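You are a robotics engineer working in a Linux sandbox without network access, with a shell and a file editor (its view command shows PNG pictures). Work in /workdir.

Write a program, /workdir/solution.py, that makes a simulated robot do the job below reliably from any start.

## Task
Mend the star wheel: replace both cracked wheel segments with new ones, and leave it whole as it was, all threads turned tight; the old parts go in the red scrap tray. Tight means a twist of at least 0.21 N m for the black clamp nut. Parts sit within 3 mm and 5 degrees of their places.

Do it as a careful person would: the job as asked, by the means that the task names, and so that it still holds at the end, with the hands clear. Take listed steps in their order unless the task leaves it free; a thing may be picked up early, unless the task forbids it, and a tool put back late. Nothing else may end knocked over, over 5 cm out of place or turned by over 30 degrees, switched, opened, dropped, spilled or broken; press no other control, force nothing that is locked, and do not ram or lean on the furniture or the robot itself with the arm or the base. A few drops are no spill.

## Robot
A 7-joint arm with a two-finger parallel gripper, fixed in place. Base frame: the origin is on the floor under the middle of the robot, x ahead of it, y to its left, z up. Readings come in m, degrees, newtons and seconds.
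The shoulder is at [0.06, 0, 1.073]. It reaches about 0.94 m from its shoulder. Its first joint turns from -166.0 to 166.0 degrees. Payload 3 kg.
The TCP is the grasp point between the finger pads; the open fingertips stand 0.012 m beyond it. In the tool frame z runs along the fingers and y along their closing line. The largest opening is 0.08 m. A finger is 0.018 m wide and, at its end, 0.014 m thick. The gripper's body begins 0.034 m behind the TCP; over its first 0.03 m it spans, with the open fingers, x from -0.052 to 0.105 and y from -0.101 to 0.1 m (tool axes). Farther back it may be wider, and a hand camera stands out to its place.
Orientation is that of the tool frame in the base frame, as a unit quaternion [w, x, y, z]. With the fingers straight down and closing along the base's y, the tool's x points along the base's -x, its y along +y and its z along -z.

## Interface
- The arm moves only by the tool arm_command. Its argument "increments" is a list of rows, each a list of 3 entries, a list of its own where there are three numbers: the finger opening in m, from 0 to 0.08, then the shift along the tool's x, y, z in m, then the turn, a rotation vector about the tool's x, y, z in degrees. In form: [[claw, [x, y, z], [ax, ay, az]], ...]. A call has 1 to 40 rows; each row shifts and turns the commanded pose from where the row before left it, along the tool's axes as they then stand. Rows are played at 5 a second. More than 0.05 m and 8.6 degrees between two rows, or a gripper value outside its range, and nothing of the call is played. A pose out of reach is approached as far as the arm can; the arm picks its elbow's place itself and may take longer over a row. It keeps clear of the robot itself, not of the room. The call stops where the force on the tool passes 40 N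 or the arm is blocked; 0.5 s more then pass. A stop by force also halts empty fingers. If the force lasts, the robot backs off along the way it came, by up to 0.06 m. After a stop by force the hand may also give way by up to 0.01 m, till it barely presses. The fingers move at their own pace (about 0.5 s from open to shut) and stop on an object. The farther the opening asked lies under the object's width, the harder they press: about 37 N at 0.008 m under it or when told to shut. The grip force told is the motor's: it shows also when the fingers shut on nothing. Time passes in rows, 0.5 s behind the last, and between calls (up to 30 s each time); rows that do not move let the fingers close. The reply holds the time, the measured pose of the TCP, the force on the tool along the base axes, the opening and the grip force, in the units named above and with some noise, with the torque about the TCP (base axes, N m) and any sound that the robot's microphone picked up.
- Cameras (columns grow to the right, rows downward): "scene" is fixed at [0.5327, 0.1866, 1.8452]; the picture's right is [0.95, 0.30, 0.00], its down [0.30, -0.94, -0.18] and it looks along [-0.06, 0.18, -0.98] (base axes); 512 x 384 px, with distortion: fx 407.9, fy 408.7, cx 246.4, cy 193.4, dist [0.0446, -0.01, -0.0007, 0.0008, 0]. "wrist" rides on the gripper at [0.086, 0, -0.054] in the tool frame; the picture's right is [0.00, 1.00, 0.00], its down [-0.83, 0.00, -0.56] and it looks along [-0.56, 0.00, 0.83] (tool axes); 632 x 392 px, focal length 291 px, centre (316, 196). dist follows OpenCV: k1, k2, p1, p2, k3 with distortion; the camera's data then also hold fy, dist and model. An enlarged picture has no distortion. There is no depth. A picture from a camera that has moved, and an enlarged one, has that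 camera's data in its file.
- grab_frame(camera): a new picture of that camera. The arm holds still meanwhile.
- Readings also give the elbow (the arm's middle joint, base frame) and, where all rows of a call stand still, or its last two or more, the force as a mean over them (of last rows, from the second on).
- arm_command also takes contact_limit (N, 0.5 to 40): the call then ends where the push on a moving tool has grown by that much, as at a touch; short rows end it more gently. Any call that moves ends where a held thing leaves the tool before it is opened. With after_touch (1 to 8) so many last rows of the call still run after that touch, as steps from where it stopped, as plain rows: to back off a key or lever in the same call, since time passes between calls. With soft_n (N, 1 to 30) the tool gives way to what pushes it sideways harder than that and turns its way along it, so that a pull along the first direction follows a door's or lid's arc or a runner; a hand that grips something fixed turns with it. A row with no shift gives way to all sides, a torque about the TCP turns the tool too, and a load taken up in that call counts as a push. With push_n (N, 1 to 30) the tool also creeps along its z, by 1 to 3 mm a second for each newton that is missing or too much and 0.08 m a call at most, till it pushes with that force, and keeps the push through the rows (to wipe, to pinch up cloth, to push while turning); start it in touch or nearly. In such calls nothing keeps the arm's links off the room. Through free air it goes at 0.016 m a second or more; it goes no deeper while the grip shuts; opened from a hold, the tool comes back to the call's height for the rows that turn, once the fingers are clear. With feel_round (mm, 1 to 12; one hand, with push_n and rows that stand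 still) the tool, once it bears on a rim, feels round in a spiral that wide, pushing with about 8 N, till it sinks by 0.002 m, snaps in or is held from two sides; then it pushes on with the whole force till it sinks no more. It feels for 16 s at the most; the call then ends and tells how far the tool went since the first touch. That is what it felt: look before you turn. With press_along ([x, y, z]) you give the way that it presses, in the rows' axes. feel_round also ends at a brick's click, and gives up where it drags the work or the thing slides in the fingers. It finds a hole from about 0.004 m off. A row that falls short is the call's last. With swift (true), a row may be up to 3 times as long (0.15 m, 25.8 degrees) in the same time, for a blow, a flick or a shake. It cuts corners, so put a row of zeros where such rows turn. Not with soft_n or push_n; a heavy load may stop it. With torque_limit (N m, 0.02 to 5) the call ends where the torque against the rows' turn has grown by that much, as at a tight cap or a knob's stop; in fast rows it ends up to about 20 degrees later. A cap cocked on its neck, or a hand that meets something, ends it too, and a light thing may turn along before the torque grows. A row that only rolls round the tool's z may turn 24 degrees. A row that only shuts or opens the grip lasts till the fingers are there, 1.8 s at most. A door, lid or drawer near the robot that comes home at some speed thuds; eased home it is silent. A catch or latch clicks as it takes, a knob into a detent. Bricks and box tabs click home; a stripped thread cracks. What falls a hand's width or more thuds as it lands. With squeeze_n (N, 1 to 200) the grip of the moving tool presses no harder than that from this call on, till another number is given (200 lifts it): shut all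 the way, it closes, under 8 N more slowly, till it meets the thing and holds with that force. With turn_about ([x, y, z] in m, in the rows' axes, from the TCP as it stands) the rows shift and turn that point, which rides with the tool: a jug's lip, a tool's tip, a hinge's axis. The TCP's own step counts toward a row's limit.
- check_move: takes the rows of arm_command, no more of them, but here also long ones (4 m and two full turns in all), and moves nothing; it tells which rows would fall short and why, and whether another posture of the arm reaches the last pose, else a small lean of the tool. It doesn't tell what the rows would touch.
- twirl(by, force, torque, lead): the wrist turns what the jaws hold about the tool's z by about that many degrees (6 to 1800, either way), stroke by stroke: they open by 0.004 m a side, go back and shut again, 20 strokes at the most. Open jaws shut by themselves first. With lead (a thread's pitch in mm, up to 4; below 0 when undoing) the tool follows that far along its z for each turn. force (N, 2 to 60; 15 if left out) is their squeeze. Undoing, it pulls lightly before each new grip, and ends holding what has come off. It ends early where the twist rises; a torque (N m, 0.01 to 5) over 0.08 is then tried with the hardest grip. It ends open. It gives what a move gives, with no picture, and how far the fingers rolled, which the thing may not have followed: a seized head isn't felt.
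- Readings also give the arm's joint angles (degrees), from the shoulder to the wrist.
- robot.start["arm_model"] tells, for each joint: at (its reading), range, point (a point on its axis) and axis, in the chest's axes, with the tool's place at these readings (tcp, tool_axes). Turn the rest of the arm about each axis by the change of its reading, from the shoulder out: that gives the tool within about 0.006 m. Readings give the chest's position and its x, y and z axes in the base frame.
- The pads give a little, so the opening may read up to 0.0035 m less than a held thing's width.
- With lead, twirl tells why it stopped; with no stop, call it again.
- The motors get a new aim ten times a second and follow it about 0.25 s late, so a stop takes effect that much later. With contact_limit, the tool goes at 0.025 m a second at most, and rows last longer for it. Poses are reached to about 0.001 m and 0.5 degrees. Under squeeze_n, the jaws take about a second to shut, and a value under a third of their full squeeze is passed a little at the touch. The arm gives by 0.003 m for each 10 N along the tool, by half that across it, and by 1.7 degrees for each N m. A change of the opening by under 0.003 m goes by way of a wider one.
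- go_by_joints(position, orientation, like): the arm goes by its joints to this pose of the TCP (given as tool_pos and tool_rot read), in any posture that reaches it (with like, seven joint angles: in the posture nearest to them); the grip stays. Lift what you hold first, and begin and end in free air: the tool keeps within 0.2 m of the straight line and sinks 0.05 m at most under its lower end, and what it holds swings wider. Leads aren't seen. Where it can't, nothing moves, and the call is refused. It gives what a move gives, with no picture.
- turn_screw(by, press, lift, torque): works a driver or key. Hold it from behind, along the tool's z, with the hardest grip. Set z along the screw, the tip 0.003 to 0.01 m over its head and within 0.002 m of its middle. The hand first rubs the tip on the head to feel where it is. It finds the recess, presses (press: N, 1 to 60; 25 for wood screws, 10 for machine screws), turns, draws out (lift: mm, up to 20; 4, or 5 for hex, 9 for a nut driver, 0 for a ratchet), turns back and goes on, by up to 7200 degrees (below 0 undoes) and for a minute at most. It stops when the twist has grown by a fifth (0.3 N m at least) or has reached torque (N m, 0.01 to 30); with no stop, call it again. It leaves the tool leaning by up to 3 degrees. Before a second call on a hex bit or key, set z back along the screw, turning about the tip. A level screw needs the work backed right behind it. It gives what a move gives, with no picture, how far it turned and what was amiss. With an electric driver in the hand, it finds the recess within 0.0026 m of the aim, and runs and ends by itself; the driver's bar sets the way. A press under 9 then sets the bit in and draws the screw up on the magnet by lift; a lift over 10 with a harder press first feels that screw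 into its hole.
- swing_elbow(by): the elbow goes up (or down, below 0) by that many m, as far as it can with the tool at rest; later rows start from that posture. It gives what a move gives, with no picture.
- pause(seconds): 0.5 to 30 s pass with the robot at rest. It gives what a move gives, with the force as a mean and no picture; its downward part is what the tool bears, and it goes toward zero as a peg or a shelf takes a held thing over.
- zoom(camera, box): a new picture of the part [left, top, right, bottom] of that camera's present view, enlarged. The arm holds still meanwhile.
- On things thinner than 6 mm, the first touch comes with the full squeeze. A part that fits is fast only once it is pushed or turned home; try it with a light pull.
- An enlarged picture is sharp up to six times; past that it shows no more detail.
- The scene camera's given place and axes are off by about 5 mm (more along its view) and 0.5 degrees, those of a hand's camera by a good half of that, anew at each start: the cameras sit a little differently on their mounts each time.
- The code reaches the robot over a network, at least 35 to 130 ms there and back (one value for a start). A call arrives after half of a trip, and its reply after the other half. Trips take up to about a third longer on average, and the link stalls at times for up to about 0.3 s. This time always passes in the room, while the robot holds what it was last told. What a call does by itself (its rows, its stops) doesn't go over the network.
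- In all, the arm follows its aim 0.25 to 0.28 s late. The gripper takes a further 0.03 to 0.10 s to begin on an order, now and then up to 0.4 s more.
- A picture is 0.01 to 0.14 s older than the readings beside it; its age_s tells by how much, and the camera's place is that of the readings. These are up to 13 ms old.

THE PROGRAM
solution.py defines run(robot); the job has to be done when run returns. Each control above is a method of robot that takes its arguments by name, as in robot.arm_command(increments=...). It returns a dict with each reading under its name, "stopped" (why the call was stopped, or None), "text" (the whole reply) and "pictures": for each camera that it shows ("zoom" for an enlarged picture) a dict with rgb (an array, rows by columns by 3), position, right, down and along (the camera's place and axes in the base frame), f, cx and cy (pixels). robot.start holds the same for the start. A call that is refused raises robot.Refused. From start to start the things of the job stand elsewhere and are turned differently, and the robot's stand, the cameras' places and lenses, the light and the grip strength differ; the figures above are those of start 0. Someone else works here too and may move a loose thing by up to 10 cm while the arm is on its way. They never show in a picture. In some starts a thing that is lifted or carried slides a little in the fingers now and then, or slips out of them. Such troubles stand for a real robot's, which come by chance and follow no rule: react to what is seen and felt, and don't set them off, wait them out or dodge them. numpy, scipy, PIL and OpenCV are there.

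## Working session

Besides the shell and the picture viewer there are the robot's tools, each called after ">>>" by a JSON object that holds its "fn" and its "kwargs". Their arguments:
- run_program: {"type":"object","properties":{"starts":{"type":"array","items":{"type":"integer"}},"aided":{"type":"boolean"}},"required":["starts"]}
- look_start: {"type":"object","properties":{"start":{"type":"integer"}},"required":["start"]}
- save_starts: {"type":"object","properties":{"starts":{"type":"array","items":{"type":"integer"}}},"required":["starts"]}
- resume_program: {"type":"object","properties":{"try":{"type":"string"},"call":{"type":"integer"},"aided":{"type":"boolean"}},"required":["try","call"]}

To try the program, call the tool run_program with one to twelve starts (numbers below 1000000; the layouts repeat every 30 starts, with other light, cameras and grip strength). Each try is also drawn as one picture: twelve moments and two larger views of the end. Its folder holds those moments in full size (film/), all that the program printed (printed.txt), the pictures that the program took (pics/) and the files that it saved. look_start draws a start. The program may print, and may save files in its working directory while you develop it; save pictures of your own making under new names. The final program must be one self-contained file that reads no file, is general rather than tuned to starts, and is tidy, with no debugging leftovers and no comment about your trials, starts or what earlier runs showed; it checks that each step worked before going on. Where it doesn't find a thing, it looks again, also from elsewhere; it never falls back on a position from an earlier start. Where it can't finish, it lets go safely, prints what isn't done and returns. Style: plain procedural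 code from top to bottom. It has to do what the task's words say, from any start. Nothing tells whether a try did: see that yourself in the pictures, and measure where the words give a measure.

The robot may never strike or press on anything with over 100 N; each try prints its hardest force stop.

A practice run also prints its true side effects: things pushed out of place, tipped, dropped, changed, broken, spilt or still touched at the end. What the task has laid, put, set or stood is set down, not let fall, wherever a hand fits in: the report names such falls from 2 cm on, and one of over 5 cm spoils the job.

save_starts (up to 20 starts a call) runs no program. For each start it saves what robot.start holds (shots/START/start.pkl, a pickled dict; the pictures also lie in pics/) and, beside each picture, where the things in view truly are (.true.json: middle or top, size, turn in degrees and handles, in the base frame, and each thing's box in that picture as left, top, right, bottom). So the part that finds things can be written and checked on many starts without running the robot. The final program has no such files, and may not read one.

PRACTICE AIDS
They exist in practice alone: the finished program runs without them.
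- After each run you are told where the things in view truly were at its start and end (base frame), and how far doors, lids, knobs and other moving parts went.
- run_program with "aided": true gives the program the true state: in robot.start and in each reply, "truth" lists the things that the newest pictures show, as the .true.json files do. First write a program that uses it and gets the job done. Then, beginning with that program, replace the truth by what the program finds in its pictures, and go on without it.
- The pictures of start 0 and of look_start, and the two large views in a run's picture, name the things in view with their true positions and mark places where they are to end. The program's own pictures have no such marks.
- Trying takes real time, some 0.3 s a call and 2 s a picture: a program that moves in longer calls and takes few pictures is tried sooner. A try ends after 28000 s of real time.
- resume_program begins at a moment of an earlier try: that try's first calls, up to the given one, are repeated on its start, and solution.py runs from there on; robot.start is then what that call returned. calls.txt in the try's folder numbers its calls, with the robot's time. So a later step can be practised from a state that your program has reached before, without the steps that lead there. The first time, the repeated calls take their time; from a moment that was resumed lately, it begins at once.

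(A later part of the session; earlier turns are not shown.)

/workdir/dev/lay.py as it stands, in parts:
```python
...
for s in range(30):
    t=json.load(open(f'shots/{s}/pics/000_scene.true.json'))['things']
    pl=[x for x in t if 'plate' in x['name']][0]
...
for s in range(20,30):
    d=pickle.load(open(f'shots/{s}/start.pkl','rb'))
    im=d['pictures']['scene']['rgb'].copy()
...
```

>>> {"fn": "run_program", "kwargs": {"starts": [0], "aided": true}}

```text
start 0: the program ran to its end; ended at 39 s after 15 calls; force stops 0; side effects: sw plate is still touched; picture: runs/005_start0/film.png
truly, at the start (base frame, m): blue wheel segment middle [0.629, 0.488, 0.81], turned -45.0 degrees; blue wheel segment middle [0.494, 0.651, 0.748], turned -105.0 degrees; blue wheel segment middle [0.271, 0.58, 0.748], turned -80.0 degrees; blue wheel segment middle [0.629, 0.368, 0.81], turned -135.0 degrees; round clamp plate middle [0.569, 0.428, 0.846], turned -45.0 degrees; black clamp nut middle [0.6, 0.459, 0.836], turned -45.0 degrees; black clamp nut middle [0.527, 0.439, 0.836], turned -45.0 degrees; black clamp nut middle [0.581, 0.385, 0.836], turned -45.0 degrees; cracked wheel segment middle [0.509, 0.488, 0.81], turned 45.0 degrees; cracked wheel segment middle [0.509, 0.368, 0.81], turned 135.0 degrees; red scrap tray top [0.781, 0.216, 0.744], turned -45.0 degrees
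truly, at the end (base frame, m): blue wheel segment middle [0.629, 0.488, 0.81], turned -45.0 degrees; blue wheel segment middle [0.494, 0.651, 0.748], turned -105.0 degrees; blue wheel segment middle [0.271, 0.58, 0.748], turned -80.0 degrees; blue wheel segment middle [0.629, 0.368, 0.81], turned -135.0 degrees; round clamp plate middle [0.569, 0.428, 0.846], turned -45.0 degrees; black clamp nut middle [0.6, 0.459, 0.836], turned -45.0 degrees; black clamp nut middle [0.527, 0.439, 0.837], turned 46.0 degrees; black clamp nut middle [0.581, 0.385, 0.836], turned -45.0 degrees; cracked wheel segment middle [0.509, 0.488, 0.81], turned 45.0 degrees; cracked wheel segment middle [0.509, 0.368, 0.81], turned 135.0 degrees; red scrap tray top [0.781, 0.216, 0.744], turned -45.0 degrees; red scrap tray middle [0.781, 0.216, 0.757], turned -45.0 degrees; leaflet middle [0.815, 0.654, 0.873], turned -42.0 degrees
45] F [-0.1, 0.2, 0.4] T [0.01, 0.04, 0.02] w 0.08 g 0.1 j7 -2.6 None []
pause t 3.1 p [0.5666, 0.4268, 0.9994] yaw 44.92 z [ 0.0008 -0.0018] F [-0.5, -0.6, -0.5] T [-0.02, -0.03, 0.02] w 0.08 g 0.0 j7 -2.5 None ['mean force: [0.11, 0.11, -0.24]']
pause t 4.2 p [0.5666, 0.4268, 0.9995] yaw 44.92 z [ 0.0008 -0.0018] F [-0.2, 0.8, -0.9] T [0.02, 0.02, 0.01] w 0.08 g 0.1 j7 -2.5 None ['mean force: [-0.25, -0.04, 0.04]']
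pause t 5.3 p [0.5666, 0.4268, 0.9995] yaw 44.92 z [ 0.0008 -0.0018] F [0.4, -0.1, 0.2] T [-0.01, 0.01, 0.02] w 0.08 g 0.2 j7 -2.5 None ['mean force: [-0.09, 0.16, -0.06]']
move [0.5265 0.4394 0.9   ] t 7.9 p [0.5294, 0.4402, 0.9012] yaw -14.93 z [-0.0022 -0.0017] F [0.0, -0.3, 0.8] T [0.01, -0.01, -0.01] w 0.0438 g 0.1 j7 57.9 None ['mean force: [-0.03, -0.03, 0.04]']
pause t 9.0 p [0.5295, 0.4402, 0.9013] yaw -14.93 z [-0.0022 -0.0017] F [-0.6, 0.2, -0.2] T [-0.01, 0.03, -0.02] w 0.0438 g 0.0 j7 57.9 None ['mean force: [-0.21, -0.15, -0.04]']
pause t 10.1 p [0.5295, 0.4402, 0.9013] yaw -14.93 z [-0.0022 -0.0017] F [-0.6, -0.6, 0.4] T [0.02, 0.01, -0.01] w 0.0438 g 0.1 j7 57.9 None ['mean force: [-0.07, -0.02, -0.06]']
move [0.5265 0.4394 0.9   ] t 11.1 p [0.5259, 0.4402, 0.9004] yaw -14.93 z [-0.0022 -0.0017] F [-0.5, -0.1, -0.3] T [-0.01, 0.04, -0.03] w 0.0438 g 0.1 j7 58.1 None []
move [0.5265 0.4394 0.9   ] t 12.2 p [0.5262, 0.439, 0.8986] yaw -14.93 z [0.0062 0.0012] F [0.2, -1.0, 0.0] T [0.0, 0.0, 0.0] w 0.0438 g 0.1 j7 58.2 None []
move [0.5265 0.4394 0.845 ] t 15.3 p [0.5272, 0.4389, 0.8448] yaw -14.93 z [-0.0022 -0.0017] F [-0.1, 0.4, 0.4] T [0.01, 0.0, 0.02] w 0.0438 g 0.0 j7 58.0 None []
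twirl t 38.5 p [0.5237, 0.4334, 0.8458] yaw 60.31 z [0.026  0.0429] F [-2.0, -3.8, 1.4] T [0.07, -0.09, -0.21] w 0.0457 g 0.2 j7 -9.8 it turns too hard, or the strokes slip, at about 1.93 N m ['mean force: [-3.3, -4.5, 1.38]', 'fingers rolled: -71.0', 'strokes: 4', 'stopped: it turns too hard, or the strokes slip, at about 1.93 N m']
clock: 38.5
tool_pos: [0.5237, 0.4334, 0.8458]
tool_rot: [0.022, -0.502, 0.864, 0.012]
contact_force: [-2.0, -3.8, 1.4]
mean force: [-3.3, -4.5, 1.38]
ft_torque: [0.07, -0.09, -0.21]
width: 0.0457
grip_force: 0.2
joint angles: [28.8, 32.4, 14.6, 110.3, -11.8, 35.9, -9.8]
elbow: [0.2566, 0.1314, 1.2966]
chest position: [-0.0001, -0.0002, 1.073]
chest axes: [[1.0, 0.0, 0.0001], [0.0, 1.0, 0.0001], [-0.0001, -0.0001, 1.0]]
fingers rolled: -71.0
strokes: 4
stopped: it turns too hard, or the strokes slip, at about 1.93 N m
```

```bash
cd /workdir; ls runs/005_start0/pics runs/005_start0/film; cat > dev/m.py <<'E'
import sys,cv2,numpy as np
fs=sys.argv[2:]; ims=[cv2.imread(f) for f in fs]
H=max(i.shape[0] for i in ims);W=max(i.shape[1] for i in ims)
ims=[cv2.copyMakeBorder(i,0,H-i.shape[0],0,W-i.shape[1],0) for i in ims]
for i,f in zip(ims,fs): cv2.putText(i,f.split('/')[-1][:-4],(5,15),0,0.5,(0,255,255),1)
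c=int(sys.argv[1])
while len(ims)%c: ims.append(np.zeros_like(ims[0]))
cv2.imwrite('/workdir/dev/m.png',np.vstack([np.hstack(ims[k:k+c]) for k in range(0,len(ims),c)]))
E
python3 dev/m.py 2 $(ls runs/005_start0/pics/*.png | tail -4)
```

```text
runs/005_start0/film:
00_0s.png
01_0s.png
02_5s.png
03_5s.png
04_5s.png
05_11s.png
06_11s.png
07_38s.png
08_38s.png
09_38s.png
10_39s.png
11_39s.png

runs/005_start0/pics:
000_scene.json
000_scene.png
000_wrist.json
000_wrist.png
012_wrist.json
012_wrist.png
014_wrist.json
014_wrist.png
017_wrist.json
017_wrist.png
018_zoom.json
018_zoom.png
```

View /workdir/dev/m.png

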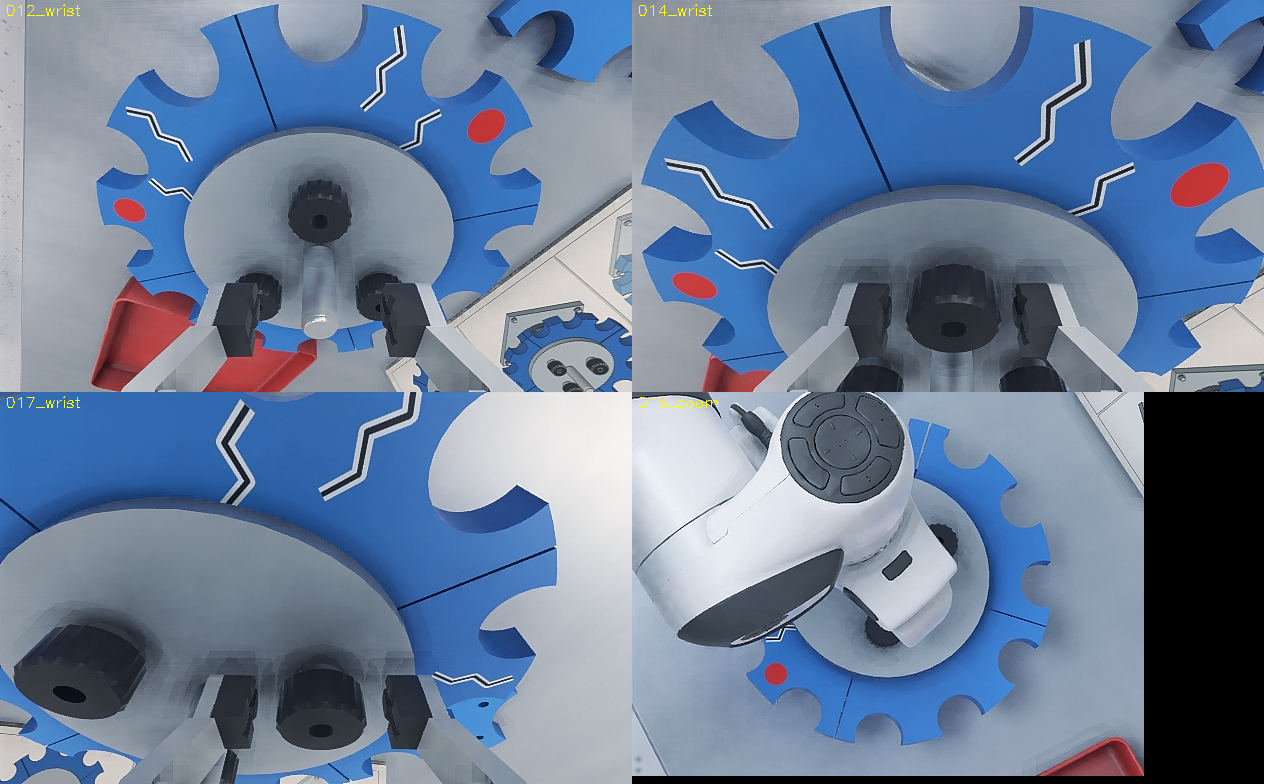

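```bash
cd /workdir; cat > dev/lib0.py <<'E'
import numpy as np, pickle
from scipy.spatial.transform import Rotation as Rot
np.set_printoptions(precision=4,suppress=True)
def rot_of(r):
    q=r['tool_rot']; return Rot.from_quat([q[1],q[2],q[3],q[0]]).as_matrix()
def down(yaw):
    return Rot.from_euler('z',yaw,degrees=True).as_matrix()@np.diag([-1.,1,-1])
def yaw_of(R): return np.degrees(np.arctan2(-R[0,1],R[1,1]))
S={}
def show(tag,r):
    S['r']=r
    R=rot_of(r)
    extra=[l for l in r['text'].split('\n') if not l.split(':')[0] in ('clock','tool_pos','tool_rot','contact_force','ft_torque','width','grip_force','joint angles','elbow','chest position','chest axes') and not l.startswith('joints allow')]
    print(tag,'t',r['clock'],'p',r['tool_pos'],'yaw %.2f'%yaw_of(R),'z',R[:2,2],'F',r['contact_force'],'T',r['ft_torque'],'w',r['width'],'g',r['grip_force'],'j7',r['joint angles'][6],r['stopped'],extra)
    return r
def sync():
    S['p']=np.array(S['r']['tool_pos']);S['R']=rot_of(S['r'])
def move(robot,p,R=None,w=None,step=0.04,hold=0,tag='move',astep=8,**kw):
    if w is None: w=S['w']
    S['w']=w
    p0=S['p'];R0=S['R']
    if R is None: R=R0
    d=np.array(p)-p0; rv=Rot.from_matrix(R0.T@R).as_rotvec()
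    n=int(max(1,np.ceil(np.linalg.norm(d)/step),np.ceil(np.degrees(np.linalg.norm(rv))/astep-1e-6)))
    rows=[]
    for i in range(n):
        Ri=R0@Rot.from_rotvec(rv*i/n).as_matrix()
        rows.append([w,list(Ri.T@d/n),list(np.degrees(rv)/n)])
    rows+=[[w,[0,0,0],[0,0,0]]]*hold
    r=show(tag+' '+str(np.array(p)),robot.arm_command(increments=rows,**kw))
    S['p']=np.array(p,float);S['R']=R
    if r['stopped']: sync()
    return r
def grip(robot,w,n=1,**kw):
    S['w']=w
    return show('grip',robot.arm_command(increments=[[w,[0,0,0],[0,0,0]]]*n,**kw))
def begin(robot):
    S['r']=robot.start; S['w']=0.08; sync()
def truth(r,name):
    return [(t['centre'],t['yaw'],t['tilt']) for t in r['truth'] if name in t['name'] and 'centre' in t]
E
cat dev/lib0.py > solution.py; cat >> solution.py <<'E'
def run(robot):
    begin(robot)
    C=np.array([0.569,0.428,0])
    u=np.array([1,1,0])/2**.5; v=np.array([-1,1,0])/2**.5
    move(robot,C+[0,0,1.0],down(45))
    N=C+0.044*(u*np.cos(np.radians(120))+v*np.sin(np.radians(120)))
    y0=-15
    move(robot,N+[0,0,0.9],down(y0-45),w=0.044,hold=2)
    move(robot,N+[0,0,0.845],step=0.01,contact_limit=5,hold=1)
    for i in range(3):
        r=show('twirl',robot.twirl(by=-90,force=30,lead=-1.5))
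        print(truth(robot.grab_frame(camera='wrist'),'nut'))
        sync(); S['w']=0.04
        move(robot,[N[0],N[1],S['p'][2]],down(y0-45))
    for i in range(3):
        grip(robot,0.0)
        move(robot,S['p']+[0,0,0.0004],down(y0+45),astep=22.5,hold=2)
        move(robot,S['p']+[0,0,0.002],hold=3)
        move(robot,S['p']-[0,0,0.002],hold=3)
        print(truth(robot.grab_frame(camera='wrist'),'nut'))
        grip(robot,0.04)
        move(robot,S['p'],down(y0-45),astep=22.5)
E
```

```text
(no output)
```

>>> {"fn": "run_program", "kwargs": {"starts": [0], "aided": true}}

```text
start 0: the program ran to its end; ended at 67 s after 33 calls; force stops 0; side effects: none; picture: runs/006_start0/film.png
truly, at the start (base frame, m): blue wheel segment middle [0.629, 0.488, 0.81], turned -45.0 degrees; blue wheel segment middle [0.494, 0.651, 0.748], turned -105.0 degrees; blue wheel segment middle [0.271, 0.58, 0.748], turned -80.0 degrees; blue wheel segment middle [0.629, 0.368, 0.81], turned -135.0 degrees; round clamp plate middle [0.569, 0.428, 0.846], turned -45.0 degrees; black clamp nut middle [0.6, 0.459, 0.836], turned -45.0 degrees; black clamp nut middle [0.527, 0.439, 0.836], turned -45.0 degrees; black clamp nut middle [0.581, 0.385, 0.836], turned -45.0 degrees; cracked wheel segment middle [0.509, 0.488, 0.81], turned 45.0 degrees; cracked wheel segment middle [0.509, 0.368, 0.81], turned 135.0 degrees; red scrap tray top [0.781, 0.216, 0.744], turned -45.0 degrees
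truly, at the end (base frame, m): blue wheel segment middle [0.629, 0.488, 0.81], turned -45.0 degrees; blue wheel segment middle [0.494, 0.651, 0.748], turned -105.0 degrees; blue wheel segment middle [0.271, 0.58, 0.748], turned -80.0 degrees; blue wheel segment middle [0.629, 0.368, 0.81], turned -135.0 degrees; round clamp plate middle [0.569, 0.428, 0.846], turned -45.0 degrees; black clamp nut middle [0.6, 0.459, 0.836], turned -45.0 degrees; black clamp nut middle [0.527, 0.439, 0.838], turned 136.0 degrees; black clamp nut middle [0.581, 0.385, 0.836], turned -45.0 degrees; cracked wheel segment middle [0.509, 0.488, 0.81], turned 45.0 degrees; cracked wheel segment middle [0.509, 0.368, 0.81], turned 135.0 degrees; red scrap tray top [0.781, 0.216, 0.744], turned -45.0 degrees; leaflet middle [0.815, 0.654, 0.873], turned -42.0 degrees; red scrap tray middle [0.781, 0.216, 0.757], turned -45.0 degrees
0.0027] F [0.0, -0.7, -0.1] T [0.01, -0.03, -0.03] w 0.0394 g 0.1 j7 101.1 None []
grip t 50.2 p [0.5268, 0.4392, 0.8471] yaw -59.90 z [-0.0003 -0.0045] F [-2.4, -1.4, 1.3] T [0.02, 0.03, 0.0] w 0.0284 g 36.7 j7 100.4 None ['mean force: [-1.6, -1.11, 0.31]']
move [0.5265 0.4394 0.8473] t 52.8 p [0.5268, 0.4393, 0.8474] yaw 30.13 z [0.0039 0.001 ] F [-0.3, 0.2, 0.1] T [0.02, -0.03, 0.03] w 0.0284 g 37.3 j7 19.2 None ['mean force: [-0.22, 0.39, -0.36]']
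move [0.5265 0.4394 0.8493] t 54.2 p [0.5268, 0.4393, 0.8474] yaw 30.13 z [0.0039 0.001 ] F [0.8, -0.5, -5.8] T [0.06, -0.03, 0.03] w 0.0284 g 37.0 j7 19.2 None ['mean force: [0.77, 0.7, -5.12]']
move [0.5265 0.4394 0.8473] t 55.6 p [0.5268, 0.4393, 0.8474] yaw 30.13 z [0.0039 0.001 ] F [0.1, -0.6, -3.7] T [-0.01, -0.02, 0.01] w 0.0284 g 37.4 j7 19.2 None ['mean force: [-0.65, -0.4, -3.39]']
[([0.6, 0.459, 0.836], -45.0, 0), ([0.527, 0.439, 0.838], 46.0, 0), ([0.581, 0.385, 0.836], -45.0, 0)]
grip t 57.5 p [0.5269, 0.4394, 0.8474] yaw 30.13 z [0.0039 0.001 ] F [0.3, -0.6, 0.3] T [0.03, 0.01, 0.0] w 0.0395 g 0.0 j7 19.2 None ['mean force: [-0.29, -0.04, -0.79]']
move [0.5265 0.4394 0.8473] t 58.9 p [0.5264, 0.4397, 0.8481] yaw -60.26 z [0.002  0.0035] F [-0.1, 0.5, 0.4] T [0.0, -0.03, 0.08] w 0.0395 g 0.0 j7 100.4 None []
grip t 60.0 p [0.5263, 0.4398, 0.8477] yaw -59.90 z [0.001  0.0017] F [-2.0, 0.5, -0.5] T [-0.05, 0.07, 0.0] w 0.0286 g 37.0 j7 100.1 None ['mean force: [-1.19, -0.47, 0.03]']
move [0.5265 0.4394 0.8477] t 61.8 p [0.526, 0.4389, 0.8479] yaw 30.38 z [0.0033 0.003 ] F [-4.2, -0.8, -0.5] T [-0.07, 0.19, -0.03] w 0.0286 g 36.8 j7 18.9 None ['mean force: [-3.79, -1.47, 1.09]']
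move [0.5265 0.4394 0.8497] t 63.2 p [0.526, 0.4389, 0.8479] yaw 30.38 z [0.0033 0.003 ] F [-2.1, -2.4, -2.9] T [-0.02, 0.14, 0.0] w 0.0286 g 37.3 j7 19.0 None ['mean force: [-2.46, -2.31, -3.7]']
move [0.5265 0.4394 0.8477] t 64.6 p [0.526, 0.4389, 0.8479] yaw 30.38 z [0.0033 0.003 ] F [-3.4, -1.6, 0.4] T [-0.08, 0.1, -0.03] w 0.0286 g 37.6 j7 19.0 None ['mean force: [-3.55, -1.5, 0.53]']
[([0.6, 0.459, 0.836], -45.0, 0), ([0.527, 0.439, 0.838], 136.0, 0), ([0.581, 0.385, 0.836], -45.0, 0)]
grip t 65.8 p [0.5271, 0.4391, 0.8479] yaw 29.91 z [0.0039 0.001 ] F [-0.7, 0.2, -0.6] T [-0.01, -0.02, -0.01] w 0.0398 g 0.1 j7 19.4 None ['mean force: [-0.84, -0.39, 0.05]']
move [0.5265 0.4394 0.8477] t 67.2 p [0.5271, 0.4392, 0.8475] yaw -60.51 z [0.002  0.0035] F [0.0, -1.1, -0.2] T [0.01, 0.0, 0.03] w 0.0398 g 0.0 j7 100.6 None []
```

```bash
cd /workdir; cat $(ls -d runs/* | tail -1)/printed.txt
```

```text
move [0.569 0.428 1.   ] t 2.0 p [0.5668, 0.4269, 1.0002] yaw 45.03 z [-0.0003 -0.0045] F [-0.1, 0.2, 0.4] T [0.01, 0.04, 0.02] w 0.08 g 0.1 j7 -2.6 None []
move [0.5265 0.4394 0.9   ] t 5.8 p [0.5273, 0.4401, 0.9008] yaw -59.84 z [-0.0035  0.002 ] F [-0.5, -0.6, -0.5] T [-0.02, -0.03, 0.02] w 0.044 g 0.1 j7 100.2 None ['mean force: [0.13, 0.16, -0.36]']
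move [0.5265 0.4394 0.845 ] t 8.8 p [0.5276, 0.4393, 0.8459] yaw -59.84 z [-0.0035  0.002 ] F [-0.1, 0.1, 0.5] T [0.02, 0.01, 0.03] w 0.044 g 0.1 j7 99.6 None []
twirl t 16.1 p [0.5269, 0.4394, 0.8465] yaw 30.27 z [-0.0033 -0.003 ] F [0.3, -0.7, -0.2] T [0.0, -0.01, 0.03] w 0.0446 g 0.0 j7 18.9 None ['mean force: [0.08, -0.04, -0.18]', 'fingers rolled: -90.0', 'strokes: 2']
[([0.6, 0.459, 0.836], -45.0, 0), ([0.527, 0.439, 0.837], 45.0, 0), ([0.581, 0.385, 0.836], -45.0, 0)]
move [0.5265 0.4394 0.8465] t 19.3 p [0.5272, 0.4395, 0.8455] yaw -60.51 z [0.0047 0.0042] F [0.0, 0.6, -0.4] T [0.0, 0.0, -0.03] w 0.0397 g 0.0 j7 100.4 None []
twirl t 26.6 p [0.5268, 0.4394, 0.8461] yaw 29.91 z [0.0014 0.0024] F [-0.5, -0.1, -0.3] T [0.02, -0.03, 0.02] w 0.0448 g 0.1 j7 19.1 None ['mean force: [-0.01, 0.24, -0.54]', 'fingers rolled: -90.0', 'strokes: 2']
[([0.6, 0.459, 0.836], -45.0, 0), ([0.527, 0.439, 0.837], 135.0, 0), ([0.581, 0.385, 0.836], -45.0, 0)]
move [0.5265 0.4394 0.8461] t 29.7 p [0.5264, 0.4398, 0.8462] yaw -60.41 z [0.001  0.0017] F [0.1, 0.2, 0.4] T [-0.02, -0.02, 0.0] w 0.0398 g 0.0 j7 100.5 None []
twirl t 37.0 p [0.5259, 0.4389, 0.8465] yaw 29.91 z [-0.0024  0.0014] F [0.5, 0.2, -0.2] T [0.01, -0.02, -0.01] w 0.0444 g 0.0 j7 19.2 None ['mean force: [-0.02, -0.21, 0.21]', 'fingers rolled: -90.0', 'strokes: 2']
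[([0.6, 0.459, 0.836], -45.0, 0), ([0.527, 0.439, 0.837], -135.0, 0), ([0.581, 0.385, 0.836], -45.0, 0)]
move [0.5265 0.4394 0.8465] t 40.2 p [0.5268, 0.4395, 0.847] yaw -59.90 z [0.001  0.0017] F [1.0, -1.1, -0.5] T [-0.01, -0.01, 0.0] w 0.0397 g 0.0 j7 100.2 None []
grip t 41.2 p [0.5266, 0.4395, 0.847] yaw -60.10 z [0.0027 0.0007] F [0.5, -0.5, 0.5] T [-0.04, 0.01, 0.0] w 0.0287 g 37.4 j7 100.3 None ['mean force: [-0.21, -0.46, 0.23]']
move [0.5265 0.4394 0.8469] t 43.0 p [0.5265, 0.4392, 0.8473] yaw 30.38 z [0.0014 0.0025] F [-2.1, -1.6, 0.3] T [-0.06, 0.16, -0.03] w 0.0287 g 36.7 j7 18.9 None ['mean force: [-2.55, -1.43, 0.95]']
move [0.5265 0.4394 0.8489] t 44.4 p [0.5265, 0.4392, 0.8473] yaw 30.13 z [0.0019 0.0005] F [-2.1, -0.3, -4.7] T [-0.17, 0.13, 0.0] w 0.0287 g 37.3 j7 19.1 None ['mean force: [-2.41, -1.04, -4.48]']
move [0.5265 0.4394 0.8469] t 45.9 p [0.5265, 0.4392, 0.8473] yaw 30.13 z [0.0019 0.0005] F [-4.0, -2.0, 0.0] T [-0.01, -0.02, -0.02] w 0.0287 g 36.0 j7 19.2 None ['mean force: [-4.61, -2.37, -0.11]']
[([0.6, 0.459, 0.836], -45.0, 0), ([0.527, 0.439, 0.837], -44.0, 0), ([0.581, 0.385, 0.836], -45.0, 0)]
grip t 47.7 p [0.5265, 0.4392, 0.8473] yaw 30.13 z [0.0019 0.0005] F [-0.1, 0.8, 0.3] T [0.0, -0.01, 0.01] w 0.0394 g 0.0 j7 19.2 None ['mean force: [-0.03, -0.18, -0.24]']
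move [0.5265 0.4394 0.8469] t 49.2 p [0.5272, 0.4398, 0.8474] yaw -60.67 z [ 0.0007 -0.0027] F [0.0, -0.7, -0.1] T [0.01, -0.03, -0.03] w 0.0394 g 0.1 j7 101.1 None []
grip t 50.2 p [0.5268, 0.4392, 0.8471] yaw -59.90 z [-0.0003 -0.0045] F [-2.4, -1.4, 1.3] T [0.02, 0.03, 0.0] w 0.0284 g 36.7 j7 100.4 None ['mean force: [-1.6, -1.11, 0.31]']
move [0.5265 0.4394 0.8473] t 52.8 p [0.5268, 0.4393, 0.8474] yaw 30.13 z [0.0039 0.001 ] F [-0.3, 0.2, 0.1] T [0.02, -0.03, 0.03] w 0.0284 g 37.3 j7 19.2 None ['mean force: [-0.22, 0.39, -0.36]']
move [0.5265 0.4394 0.8493] t 54.2 p [0.5268, 0.4393, 0.8474] yaw 30.13 z [0.0039 0.001 ] F [0.8, -0.5, -5.8] T [0.06, -0.03, 0.03] w 0.0284 g 37.0 j7 19.2 None ['mean force: [0.77, 0.7, -5.12]']
move [0.5265 0.4394 0.8473] t 55.6 p [0.5268, 0.4393, 0.8474] yaw 30.13 z [0.0039 0.001 ] F [0.1, -0.6, -3.7] T [-0.01, -0.02, 0.01] w 0.0284 g 37.4 j7 19.2 None ['mean force: [-0.65, -0.4, -3.39]']
[([0.6, 0.459, 0.836], -45.0, 0), ([0.527, 0.439, 0.838], 46.0, 0), ([0.581, 0.385, 0.836], -45.0, 0)]
grip t 57.5 p [0.5269, 0.4394, 0.8474] yaw 30.13 z [0.0039 0.001 ] F [0.3, -0.6, 0.3] T [0.03, 0.01, 0.0] w 0.0395 g 0.0 j7 19.2 None ['mean force: [-0.29, -0.04, -0.79]']
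move [0.5265 0.4394 0.8473] t 58.9 p [0.5264, 0.4397, 0.8481] yaw -60.26 z [0.002  0.0035] F [-0.1, 0.5, 0.4] T [0.0, -0.03, 0.08] w 0.0395 g 0.0 j7 100.4 None []
grip t 60.0 p [0.5263, 0.4398, 0.8477] yaw -59.90 z [0.001  0.0017] F [-2.0, 0.5, -0.5] T [-0.05, 0.07, 0.0] w 0.0286 g 37.0 j7 100.1 None ['mean force: [-1.19, -0.47, 0.03]']
move [0.5265 0.4394 0.8477] t 61.8 p [0.526, 0.4389, 0.8479] yaw 30.38 z [0.0033 0.003 ] F [-4.2, -0.8, -0.5] T [-0.07, 0.19, -0.03] w 0.0286 g 36.8 j7 18.9 None ['mean force: [-3.79, -1.47, 1.09]']
move [0.5265 0.4394 0.8497] t 63.2 p [0.526, 0.4389, 0.8479] yaw 30.38 z [0.0033 0.003 ] F [-2.1, -2.4, -2.9] T [-0.02, 0.14, 0.0] w 0.0286 g 37.3 j7 19.0 None ['mean force: [-2.46, -2.31, -3.7]']
move [0.5265 0.4394 0.8477] t 64.6 p [0.526, 0.4389, 0.8479] yaw 30.38 z [0.0033 0.003 ] F [-3.4, -1.6, 0.4] T [-0.08, 0.1, -0.03] w 0.0286 g 37.6 j7 19.0 None ['mean force: [-3.55, -1.5, 0.53]']
[([0.6, 0.459, 0.836], -45.0, 0), ([0.527, 0.439, 0.838], 136.0, 0), ([0.581, 0.385, 0.836], -45.0, 0)]
grip t 65.8 p [0.5271, 0.4391, 0.8479] yaw 29.91 z [0.0039 0.001 ] F [-0.7, 0.2, -0.6] T [-0.01, -0.02, -0.01] w 0.0398 g 0.1 j7 19.4 None ['mean force: [-0.84, -0.39, 0.05]']
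move [0.5265 0.4394 0.8477] t 67.2 p [0.5271, 0.4392, 0.8475] yaw -60.51 z [0.002  0.0035] F [0.0, -1.1, -0.2] T [0.01, 0.0, 0.03] w 0.0398 g 0.0 j7 100.6 None []
```

```bash
cd /workdir; cat > dev/rect.py <<'E'
import pickle, numpy as np, cv2, json
def project(cam,P):
    d=P-np.array(cam['position']); z=d@np.array(cam['along']); x=d@np.array(cam['right'])/z; y=d@np.array(cam['down'])/z
    if 'dist' in cam:
        k1,k2,p1,p2,k3=cam['dist']; r2=x*x+y*y; g=1+k1*r2+k2*r2**2+k3*r2**3
        x,y=x*g+2*p1*x*y+p2*(r2+2*x*x),y*g+p1*(r2+2*y*y)+2*p2*x*y
    return np.stack([cam['cx']+cam['f']*x,cam['cy']+cam.get('fy',cam['f'])*y],-1)
if __name__=='__main__':
  ims=[]
  for s in range(30):
    t=json.load(open(f'shots/{s}/pics/000_scene.true.json'))['things']
    pl=[x for x in t if 'plate' in x['name']][0]
    C=np.array(pl['centre'][:2]); a=np.radians(pl['yaw']+90)
    u=np.array([np.cos(a),np.sin(a)]); v=np.array([-u[1],u[0]])
    cam=pickle.load(open(f'shots/{s}/start.pkl','rb'))['pictures']['scene']
    U,V=np.meshgrid(np.arange(0.5,-0.35,-0.004),np.arange(0.8,-0.7,-0.004),indexing='ij')
    P=np.concatenate([C+U[...,None]*u+V[...,None]*v,np.full(U.shape+(1,),0.74)],-1)
    px=project(cam,P).astype(np.float32)
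    im=cv2.remap(cam['rgb'],px[...,0],px[...,1],1)
    for uu in (-0.2,0,0.2): im[int(round((0.5-uu)/0.004)),::3]=(255,255,0)
    for vv in (-0.4,0,0.6): im[::3,int(round((0.8-vv)/0.004))]=(255,255,0)
    cv2.putText(im,str(s),(5,25),0,1,(255,255,0),2); ims.append(im)
  cv2.imwrite('dev/m.png',np.vstack([np.hstack(ims[k:k+5]) for k in range(0,30,5)])[...,::-1])
E
python3 dev/rect.py
```

```text
(no output)
```

View /workdir/dev/m.png

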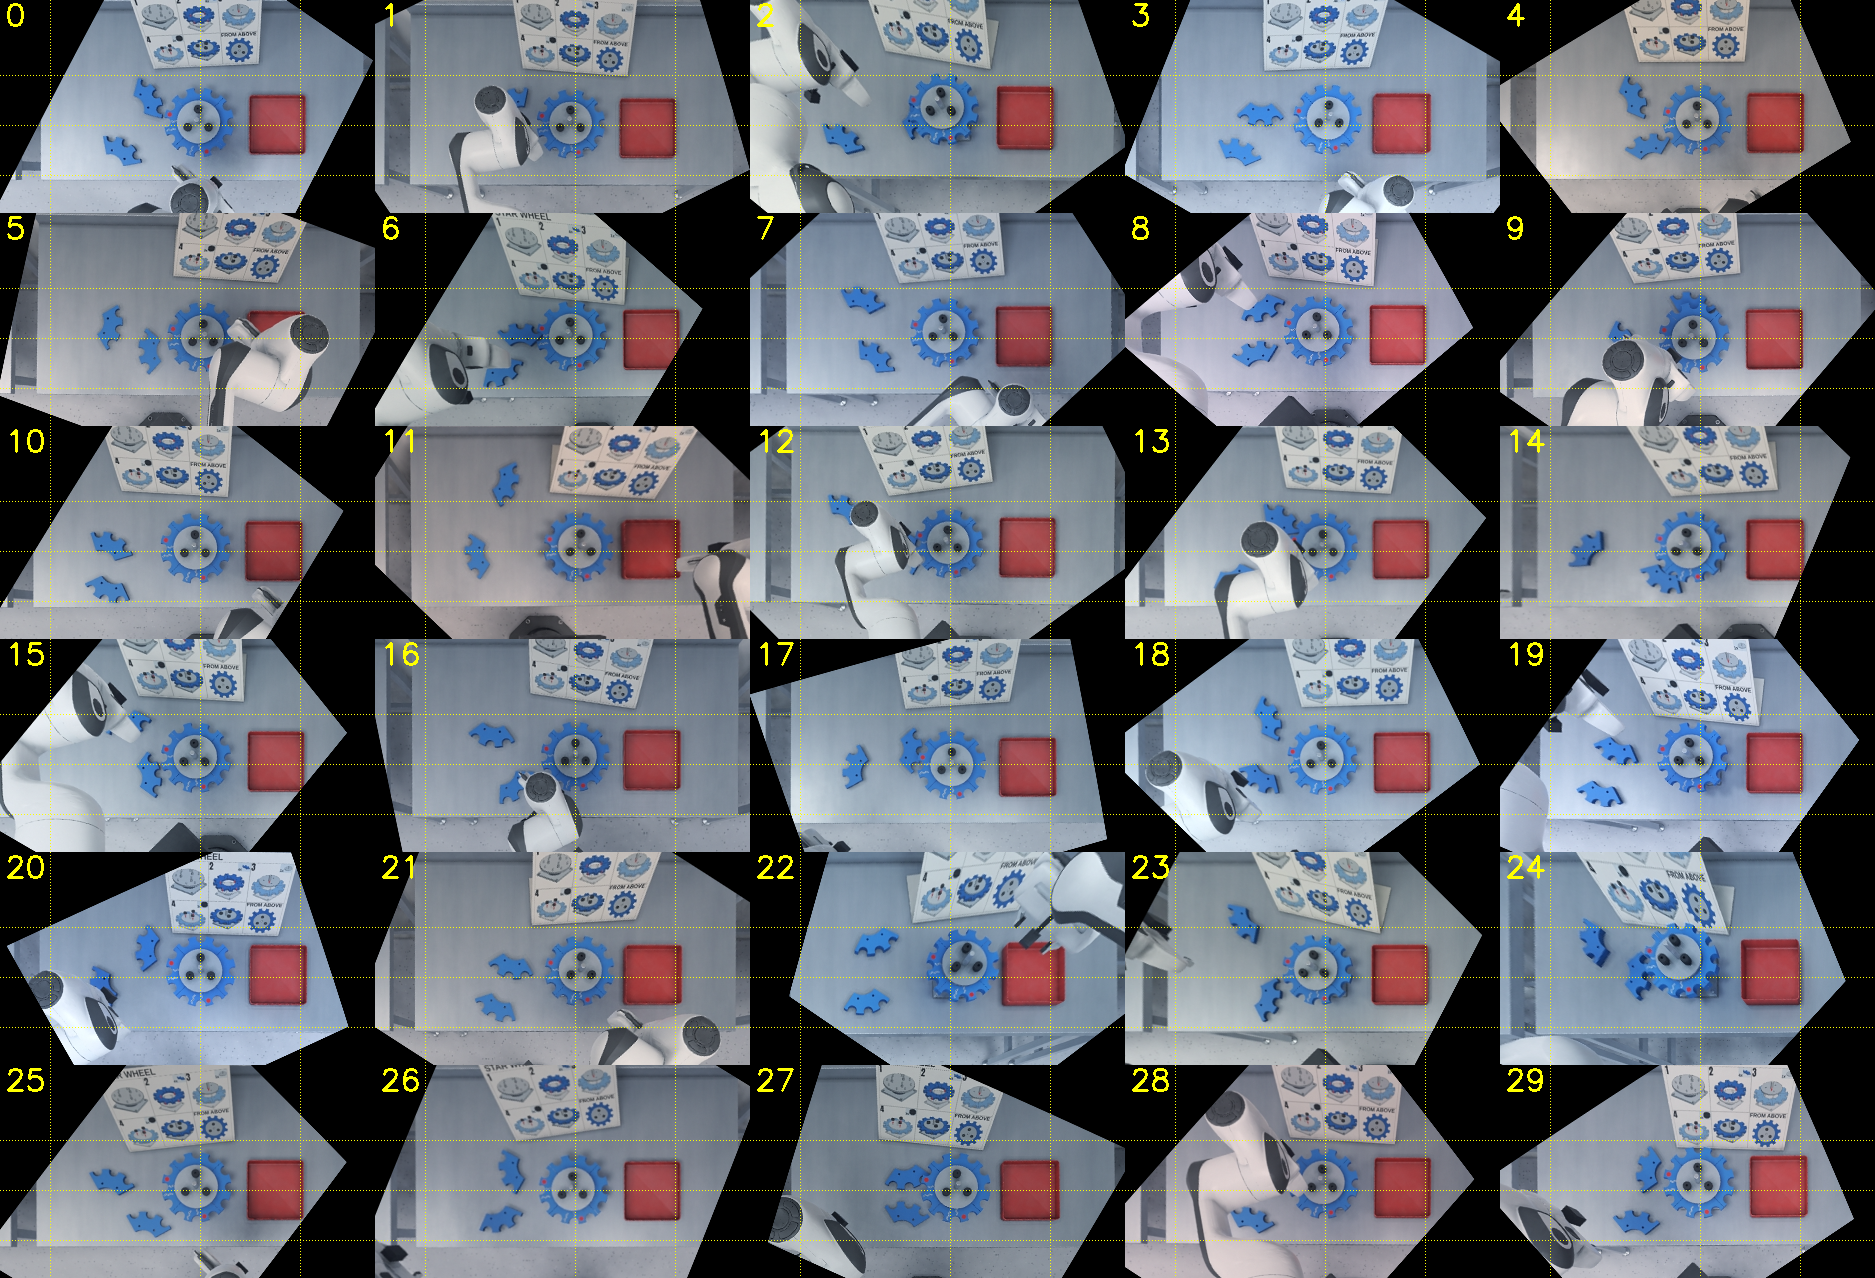

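```bash
cd /workdir; sed -i "s/    print(tag,'t'/    print(file=LOG,end='');print(tag,'t'/; s/r\['stopped'\],extra)/r['stopped'],extra,file=LOG,flush=True)/; s/^S={}/S={}; LOG=open('log.txt','w')/" dev/lib0.py
cat dev/lib0.py > solution.py; cat >> solution.py <<'E'
def fz(r): return r['mean force'][2]
def run(robot):
    begin(robot)
    C=np.array([0.569,0.428,0])
    u=np.array([1,1,0])/2**.5; v=np.array([-1,1,0])/2**.5
    move(robot,C+[0,0,1.0],down(45))
    for k,(a,y0) in enumerate([(120,-15),(240,105),(0,45)]):
        N=C+0.044*(u*np.cos(np.radians(a))+v*np.sin(np.radians(a)))
        move(robot,N+[0,0,0.9],down(y0-48),w=0.042,hold=2)
        move(robot,N+[0,0,0.845],step=0.01,contact_limit=5,hold=1)
        for i in range(40):
            grip(robot,0.0)
            move(robot,S['p']+[0,0,0.0003],down(y0+48),astep=24,hold=1)
            r=move(robot,S['p']+[0,0,0.002],hold=3)
            f=fz(r)
            if k==0: print(i,f,r['tool_pos'],truth(robot.grab_frame(camera='wrist'),'nut')[1])
            if f>-2: break
            move(robot,S['p']-[0,0,0.002])
            grip(robot,0.04)
            move(robot,S['p'],down(y0-48),astep=24)
        print('off after',i+1)
        move(robot,S['p']+[0,0,0.06],step=0.01,contact_limit=8)
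        robot.grab_frame(camera='wrist')
        P=C-0.165*u+(-0.22-0.07*k)*v
        move(robot,P+[0,0,0.9],down(45))
        move(robot,P+[0,0,0.77],step=0.03)
        move(robot,P+[0,0,0.74],step=0.005,contact_limit=3)
        grip(robot,0.05)
        move(robot,P+[0,0,0.93])
    move(robot,C+[0,0,0.93],down(45),w=0.04)
    robot.grab_frame(camera='wrist')
    move(robot,C+[0,0,0.862],step=0.01,contact_limit=5,hold=1)
    robot.grab_frame(camera='wrist')
    grip(robot,0.0)
    move(robot,C+[0,0,0.93],step=0.01,contact_limit=15,hold=3)
    robot.grab_frame(camera='wrist')
    P=C+0.05*u+0.48*v
    move(robot,P+[0,0,0.93],down(45))
    move(robot,P+[0,0,0.80],step=0.03)
    move(robot,P+[0,0,0.74],step=0.005,contact_limit=4)
    grip(robot,0.05)
    move(robot,P+[0,0,0.93])
    move(robot,C+[0,0,0.93]-0.03*u,down(45),w=0.08)
    robot.grab_frame(camera='wrist')
    move(robot,C+[0,0,0.93]+0.086*u,down(45)@Rot.from_euler('y',34,degrees=True).as_matrix(),w=0.08)
    robot.grab_frame(camera='wrist')
E
```

```text
(no output)
```

>>> {"fn": "run_program", "kwargs": {"starts": [0], "aided": true}}

```text
start 0: the program crashed; ended at 102 s after 89 calls; force stops 2, the hardest at 47 N; side effects: sw nut1 is still touched; picture: runs/007_start0/film.png
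truly, at the start (base frame, m): blue wheel segment middle [0.629, 0.488, 0.81], turned -45.0 degrees; blue wheel segment middle [0.494, 0.651, 0.748], turned -105.0 degrees; blue wheel segment middle [0.271, 0.58, 0.748], turned -80.0 degrees; blue wheel segment middle [0.629, 0.368, 0.81], turned -135.0 degrees; round clamp plate middle [0.569, 0.428, 0.846], turned -45.0 degrees; black clamp nut middle [0.6, 0.459, 0.836], turned -45.0 degrees; black clamp nut middle [0.527, 0.439, 0.836], turned -45.0 degrees; black clamp nut middle [0.581, 0.385, 0.836], turned -45.0 degrees; cracked wheel segment middle [0.509, 0.488, 0.81], turned 45.0 degrees; cracked wheel segment middle [0.509, 0.368, 0.81], turned 135.0 degrees; red scrap tray top [0.781, 0.216, 0.744], turned -45.0 degrees
truly, at the end (base frame, m): blue wheel segment middle [0.629, 0.488, 0.81], turned -45.0 degrees; blue wheel segment middle [0.494, 0.651, 0.748], turned -105.0 degrees; blue wheel segment middle [0.271, 0.58, 0.748], turned -80.0 degrees; blue wheel segment middle [0.629, 0.368, 0.81], turned -135.0 degrees; round clamp plate middle [0.569, 0.428, 0.846], turned -45.0 degrees; black clamp nut middle [0.6, 0.459, 0.836], turned -45.0 degrees; black clamp nut middle [0.527, 0.439, 0.84], turned 52.0 degrees; black clamp nut middle [0.581, 0.385, 0.836], turned -45.0 degrees; cracked wheel segment middle [0.509, 0.488, 0.81], turned 45.0 degrees; cracked wheel segment middle [0.509, 0.368, 0.81], turned 135.0 degrees; red scrap tray top [0.781, 0.216, 0.744], turned -45.0 degrees; red scrap tray middle [0.781, 0.216, 0.757], turned -45.0 degrees; leaflet middle [0.815, 0.654, 0.873], turned -42.0 degrees
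0 -2.13 [0.5268, 0.4394, 0.8462] ([0.527, 0.439, 0.837], 51.0, 0)
1 -3.62 [0.5261, 0.4389, 0.846] ([0.527, 0.439, 0.837], 146.0, 0)
2 -4.27 [0.5271, 0.4397, 0.8464] ([0.527, 0.439, 0.837], -117.0, 0)
3 -5.31 [0.5268, 0.4393, 0.8468] ([0.527, 0.439, 0.838], -21.0, 0)
4 -4.82 [0.5268, 0.4394, 0.8465] ([0.527, 0.439, 0.838], 75.0, 0)
5 -3.67 [0.5273, 0.4397, 0.8473] ([0.527, 0.439, 0.838], 171.0, 0)
6 -5.15 [0.5268, 0.4394, 0.848] ([0.527, 0.439, 0.839], -93.0, 0)
7 -4.15 [0.5272, 0.4397, 0.8483] ([0.527, 0.439, 0.839], 4.0, 0)
8 -2.32 [0.5268, 0.4394, 0.8491] ([0.527, 0.439, 0.839], 100.0, 0)
9 -4.21 [0.5267, 0.4392, 0.8492] ([0.527, 0.439, 0.84], -164.0, 0)
10 -4.87 [0.5268, 0.4394, 0.8497] ([0.527, 0.439, 0.84], -67.0, 0)
11 0.17 [0.5263, 0.4393, 0.8506] ([0.527, 0.439, 0.84], 29.0, 0)
off after 12
Traceback (most recent call last):
  File "solution.py", line 67, in run
    move(robot,P+[0,0,0.74],step=0.005,contact_limit=3)
    ~~~~^^^^^^^^^^^^^^^^^^^^^^^^^^^^^^^^^^^^^^^^^^^^^^^
  File "solution.py", line 30, in move
    r=show(tag+' '+str(np.array(p)),robot.arm_command(increments=rows,**kw))
                                    ~~~~~~~~~~~~~~~~~^^^^^^^^^^^^^^^^^^^^^^
Refused: the rows must be a list of 1 to 40 entries
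```

```bash
cd /workdir; ls runs/007_start0; tail -14 runs/007_start0/log.txt | cut -c1-330
```

```text
calls.txt
film
film.png
log.txt
pics
printed.txt
solution.py
grip t 85.2 p [0.5271, 0.4382, 0.8495] yaw 33.10 z [ 0.0006 -0.0019] F [-1.0, -0.3, -1.8] T [-0.01, -0.01, -0.03] w 0.0396 g 0.1 j7 16.6 None ['mean force: [0.09, 0.71, -0.32]']
move [0.5265 0.4394 0.848 ] t 86.7 p [0.5268, 0.4393, 0.8494] yaw -63.34 z [-0.0004 -0.0045] F [-0.7, 0.2, 1.1] T [-0.04, 0.01, 0.02] w 0.0396 g 0.0 j7 103.5 None []
grip t 87.7 p [0.5268, 0.4393, 0.8494] yaw -63.09 z [-0.001  -0.0017] F [-0.9, -0.1, -0.7] T [0.04, 0.02, -0.03] w 0.029 g 37.2 j7 103.4 None ['mean force: [-0.48, -0.1, 0.09]']
move [0.5265 0.4394 0.8483] t 89.3 p [0.5268, 0.4394, 0.8497] yaw 33.24 z [ 0.0025 -0.0013] F [0.0, 0.2, 0.6] T [-0.03, -0.04, 0.03] w 0.029 g 37.2 j7 16.6 None []
move [0.5265 0.4394 0.8503] t 90.7 p [0.5268, 0.4394, 0.8497] yaw 33.24 z [ 0.0025 -0.0013] F [0.1, 0.5, -5.2] T [-0.04, -0.04, 0.03] w 0.0287 g 37.1 j7 16.6 None ['mean force: [0.52, 0.82, -4.87]']
move [0.5265 0.4394 0.8483] t 91.6 p [0.5268, 0.4394, 0.8497] yaw 33.24 z [ 0.0025 -0.0013] F [-1.1, 0.1, -0.5] T [-0.06, 0.04, 0.02] w 0.0287 g 37.3 j7 16.6 None []
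grip t 92.7 p [0.5269, 0.4395, 0.8499] yaw 33.24 z [ 0.0025 -0.0013] F [-0.1, 0.2, -0.4] T [0.02, -0.03, 0.0] w 0.0396 g 0.0 j7 16.6 None ['mean force: [-0.05, 0.3, -0.02]']
move [0.5265 0.4394 0.8483] t 94.1 p [0.5265, 0.4396, 0.8503] yaw -63.34 z [-0.0007  0.0028] F [0.3, 0.6, 0.2] T [-0.02, 0.01, 0.04] w 0.0396 g 0.0 j7 103.3 None []
grip t 95.1 p [0.5264, 0.4393, 0.8503] yaw -63.09 z [-0.0017  0.001 ] F [-1.4, -0.7, 0.4] T [0.0, 0.04, 0.03] w 0.0289 g 37.1 j7 103.1 None ['mean force: [-0.76, -0.33, 0.28]']
move [0.5265 0.4394 0.8486] t 96.7 p [0.5263, 0.4393, 0.8506] yaw 33.10 z [-0.0033 -0.0031] F [-1.0, 0.5, 3.3] T [-0.01, 0.0, 0.04] w 0.0289 g 37.0 j7 16.5 None []
move [0.5265 0.4394 0.8506] t 98.1 p [0.5263, 0.4393, 0.8506] yaw 32.99 z [-0.0038 -0.0011] F [-0.8, -1.2, 0.3] T [0.02, 0.03, 0.02] w 0.0289 g 36.5 j7 16.6 None ['mean force: [0.41, -0.11, 0.17]']
move [0.5265 0.4394 0.9106] t 99.3 p [0.5263, 0.4393, 0.8507] yaw 32.99 z [-0.0052 -0.0036] F [1.9, 0.6, -0.8] T [-0.05, 0.09, 0.07] w 0.0289 g 36.6 j7 16.6 stopped in row 2: the force on the tool changed by as much as was asked; the commanded pose now lies on the row's line, as far along as the tool got ["stopped in row 2: the 
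move [0.6079 0.1558 0.9   ] t 100.4 p [0.5221, 0.4362, 0.8513] yaw 34.66 z [0.002  0.0069] F [-10.7, -4.9, 1.1] T [-0.03, -0.05, 0.05] w 0.0283 g 36.9 j7 15.1 stopped in row 2: the force on the tool passed its limit at 47 N (the readings are from after the stop); the commanded pose is now the measured one ['stops so far: 1, the 
move [0.6079 0.1558 0.77  ] t 101.5 p [0.5219, 0.4358, 0.8511] yaw 36.12 z [0.0065 0.0252] F [0.8, 4.4, 0.0] T [-0.05, -0.01, 0.0] w 0.0283 g 37.3 j7 13.3 stopped in row 3: the force on the tool passed its limit at 43 N (the readings are from after the stop); the commanded pose is now the measured one ['stops so far: 2, the hard
```

```bash
cd /workdir; python3 - <<'E'
s=open('solution.py').read()
s=s.replace("""            move(robot,S['p']+[0,0,0.0003],down(y0+48),astep=24,hold=1)
            r=move(robot,S['p']+[0,0,0.002],hold=3)
            f=fz(r)
            if k==0: print(i,f,r['tool_pos'],truth(robot.grab_frame(camera='wrist'),'nut')[1])
            if f>-2: break
            move(robot,S['p']-[0,0,0.002])
""","""            r0=move(robot,S['p']+[0,0,0.0004],down(y0+48),astep=24,hold=1)
            if i>=10:
                r=move(robot,S['p']+[0,0,0.004],hold=3)
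                f=fz(r); rise=r['tool_pos'][2]-r0['tool_pos'][2]
                if k==0: print(i,f,r['tool_pos'],round(rise,4),truth(robot.grab_frame(camera='wrist'),'nut')[1])
                if f>-3 and rise>0.0015: break
                move(robot,S['p']-[0,0,0.004])
""").replace("""        move(robot,S['p']+[0,0,0.06],step=0.01,contact_limit=8)
""","""        assert not move(robot,S['p']+[0,0,0.06],step=0.01,contact_limit=8)['stopped']
""")
open('solution.py','w').write(s)
E
```

```text
(no output)
```

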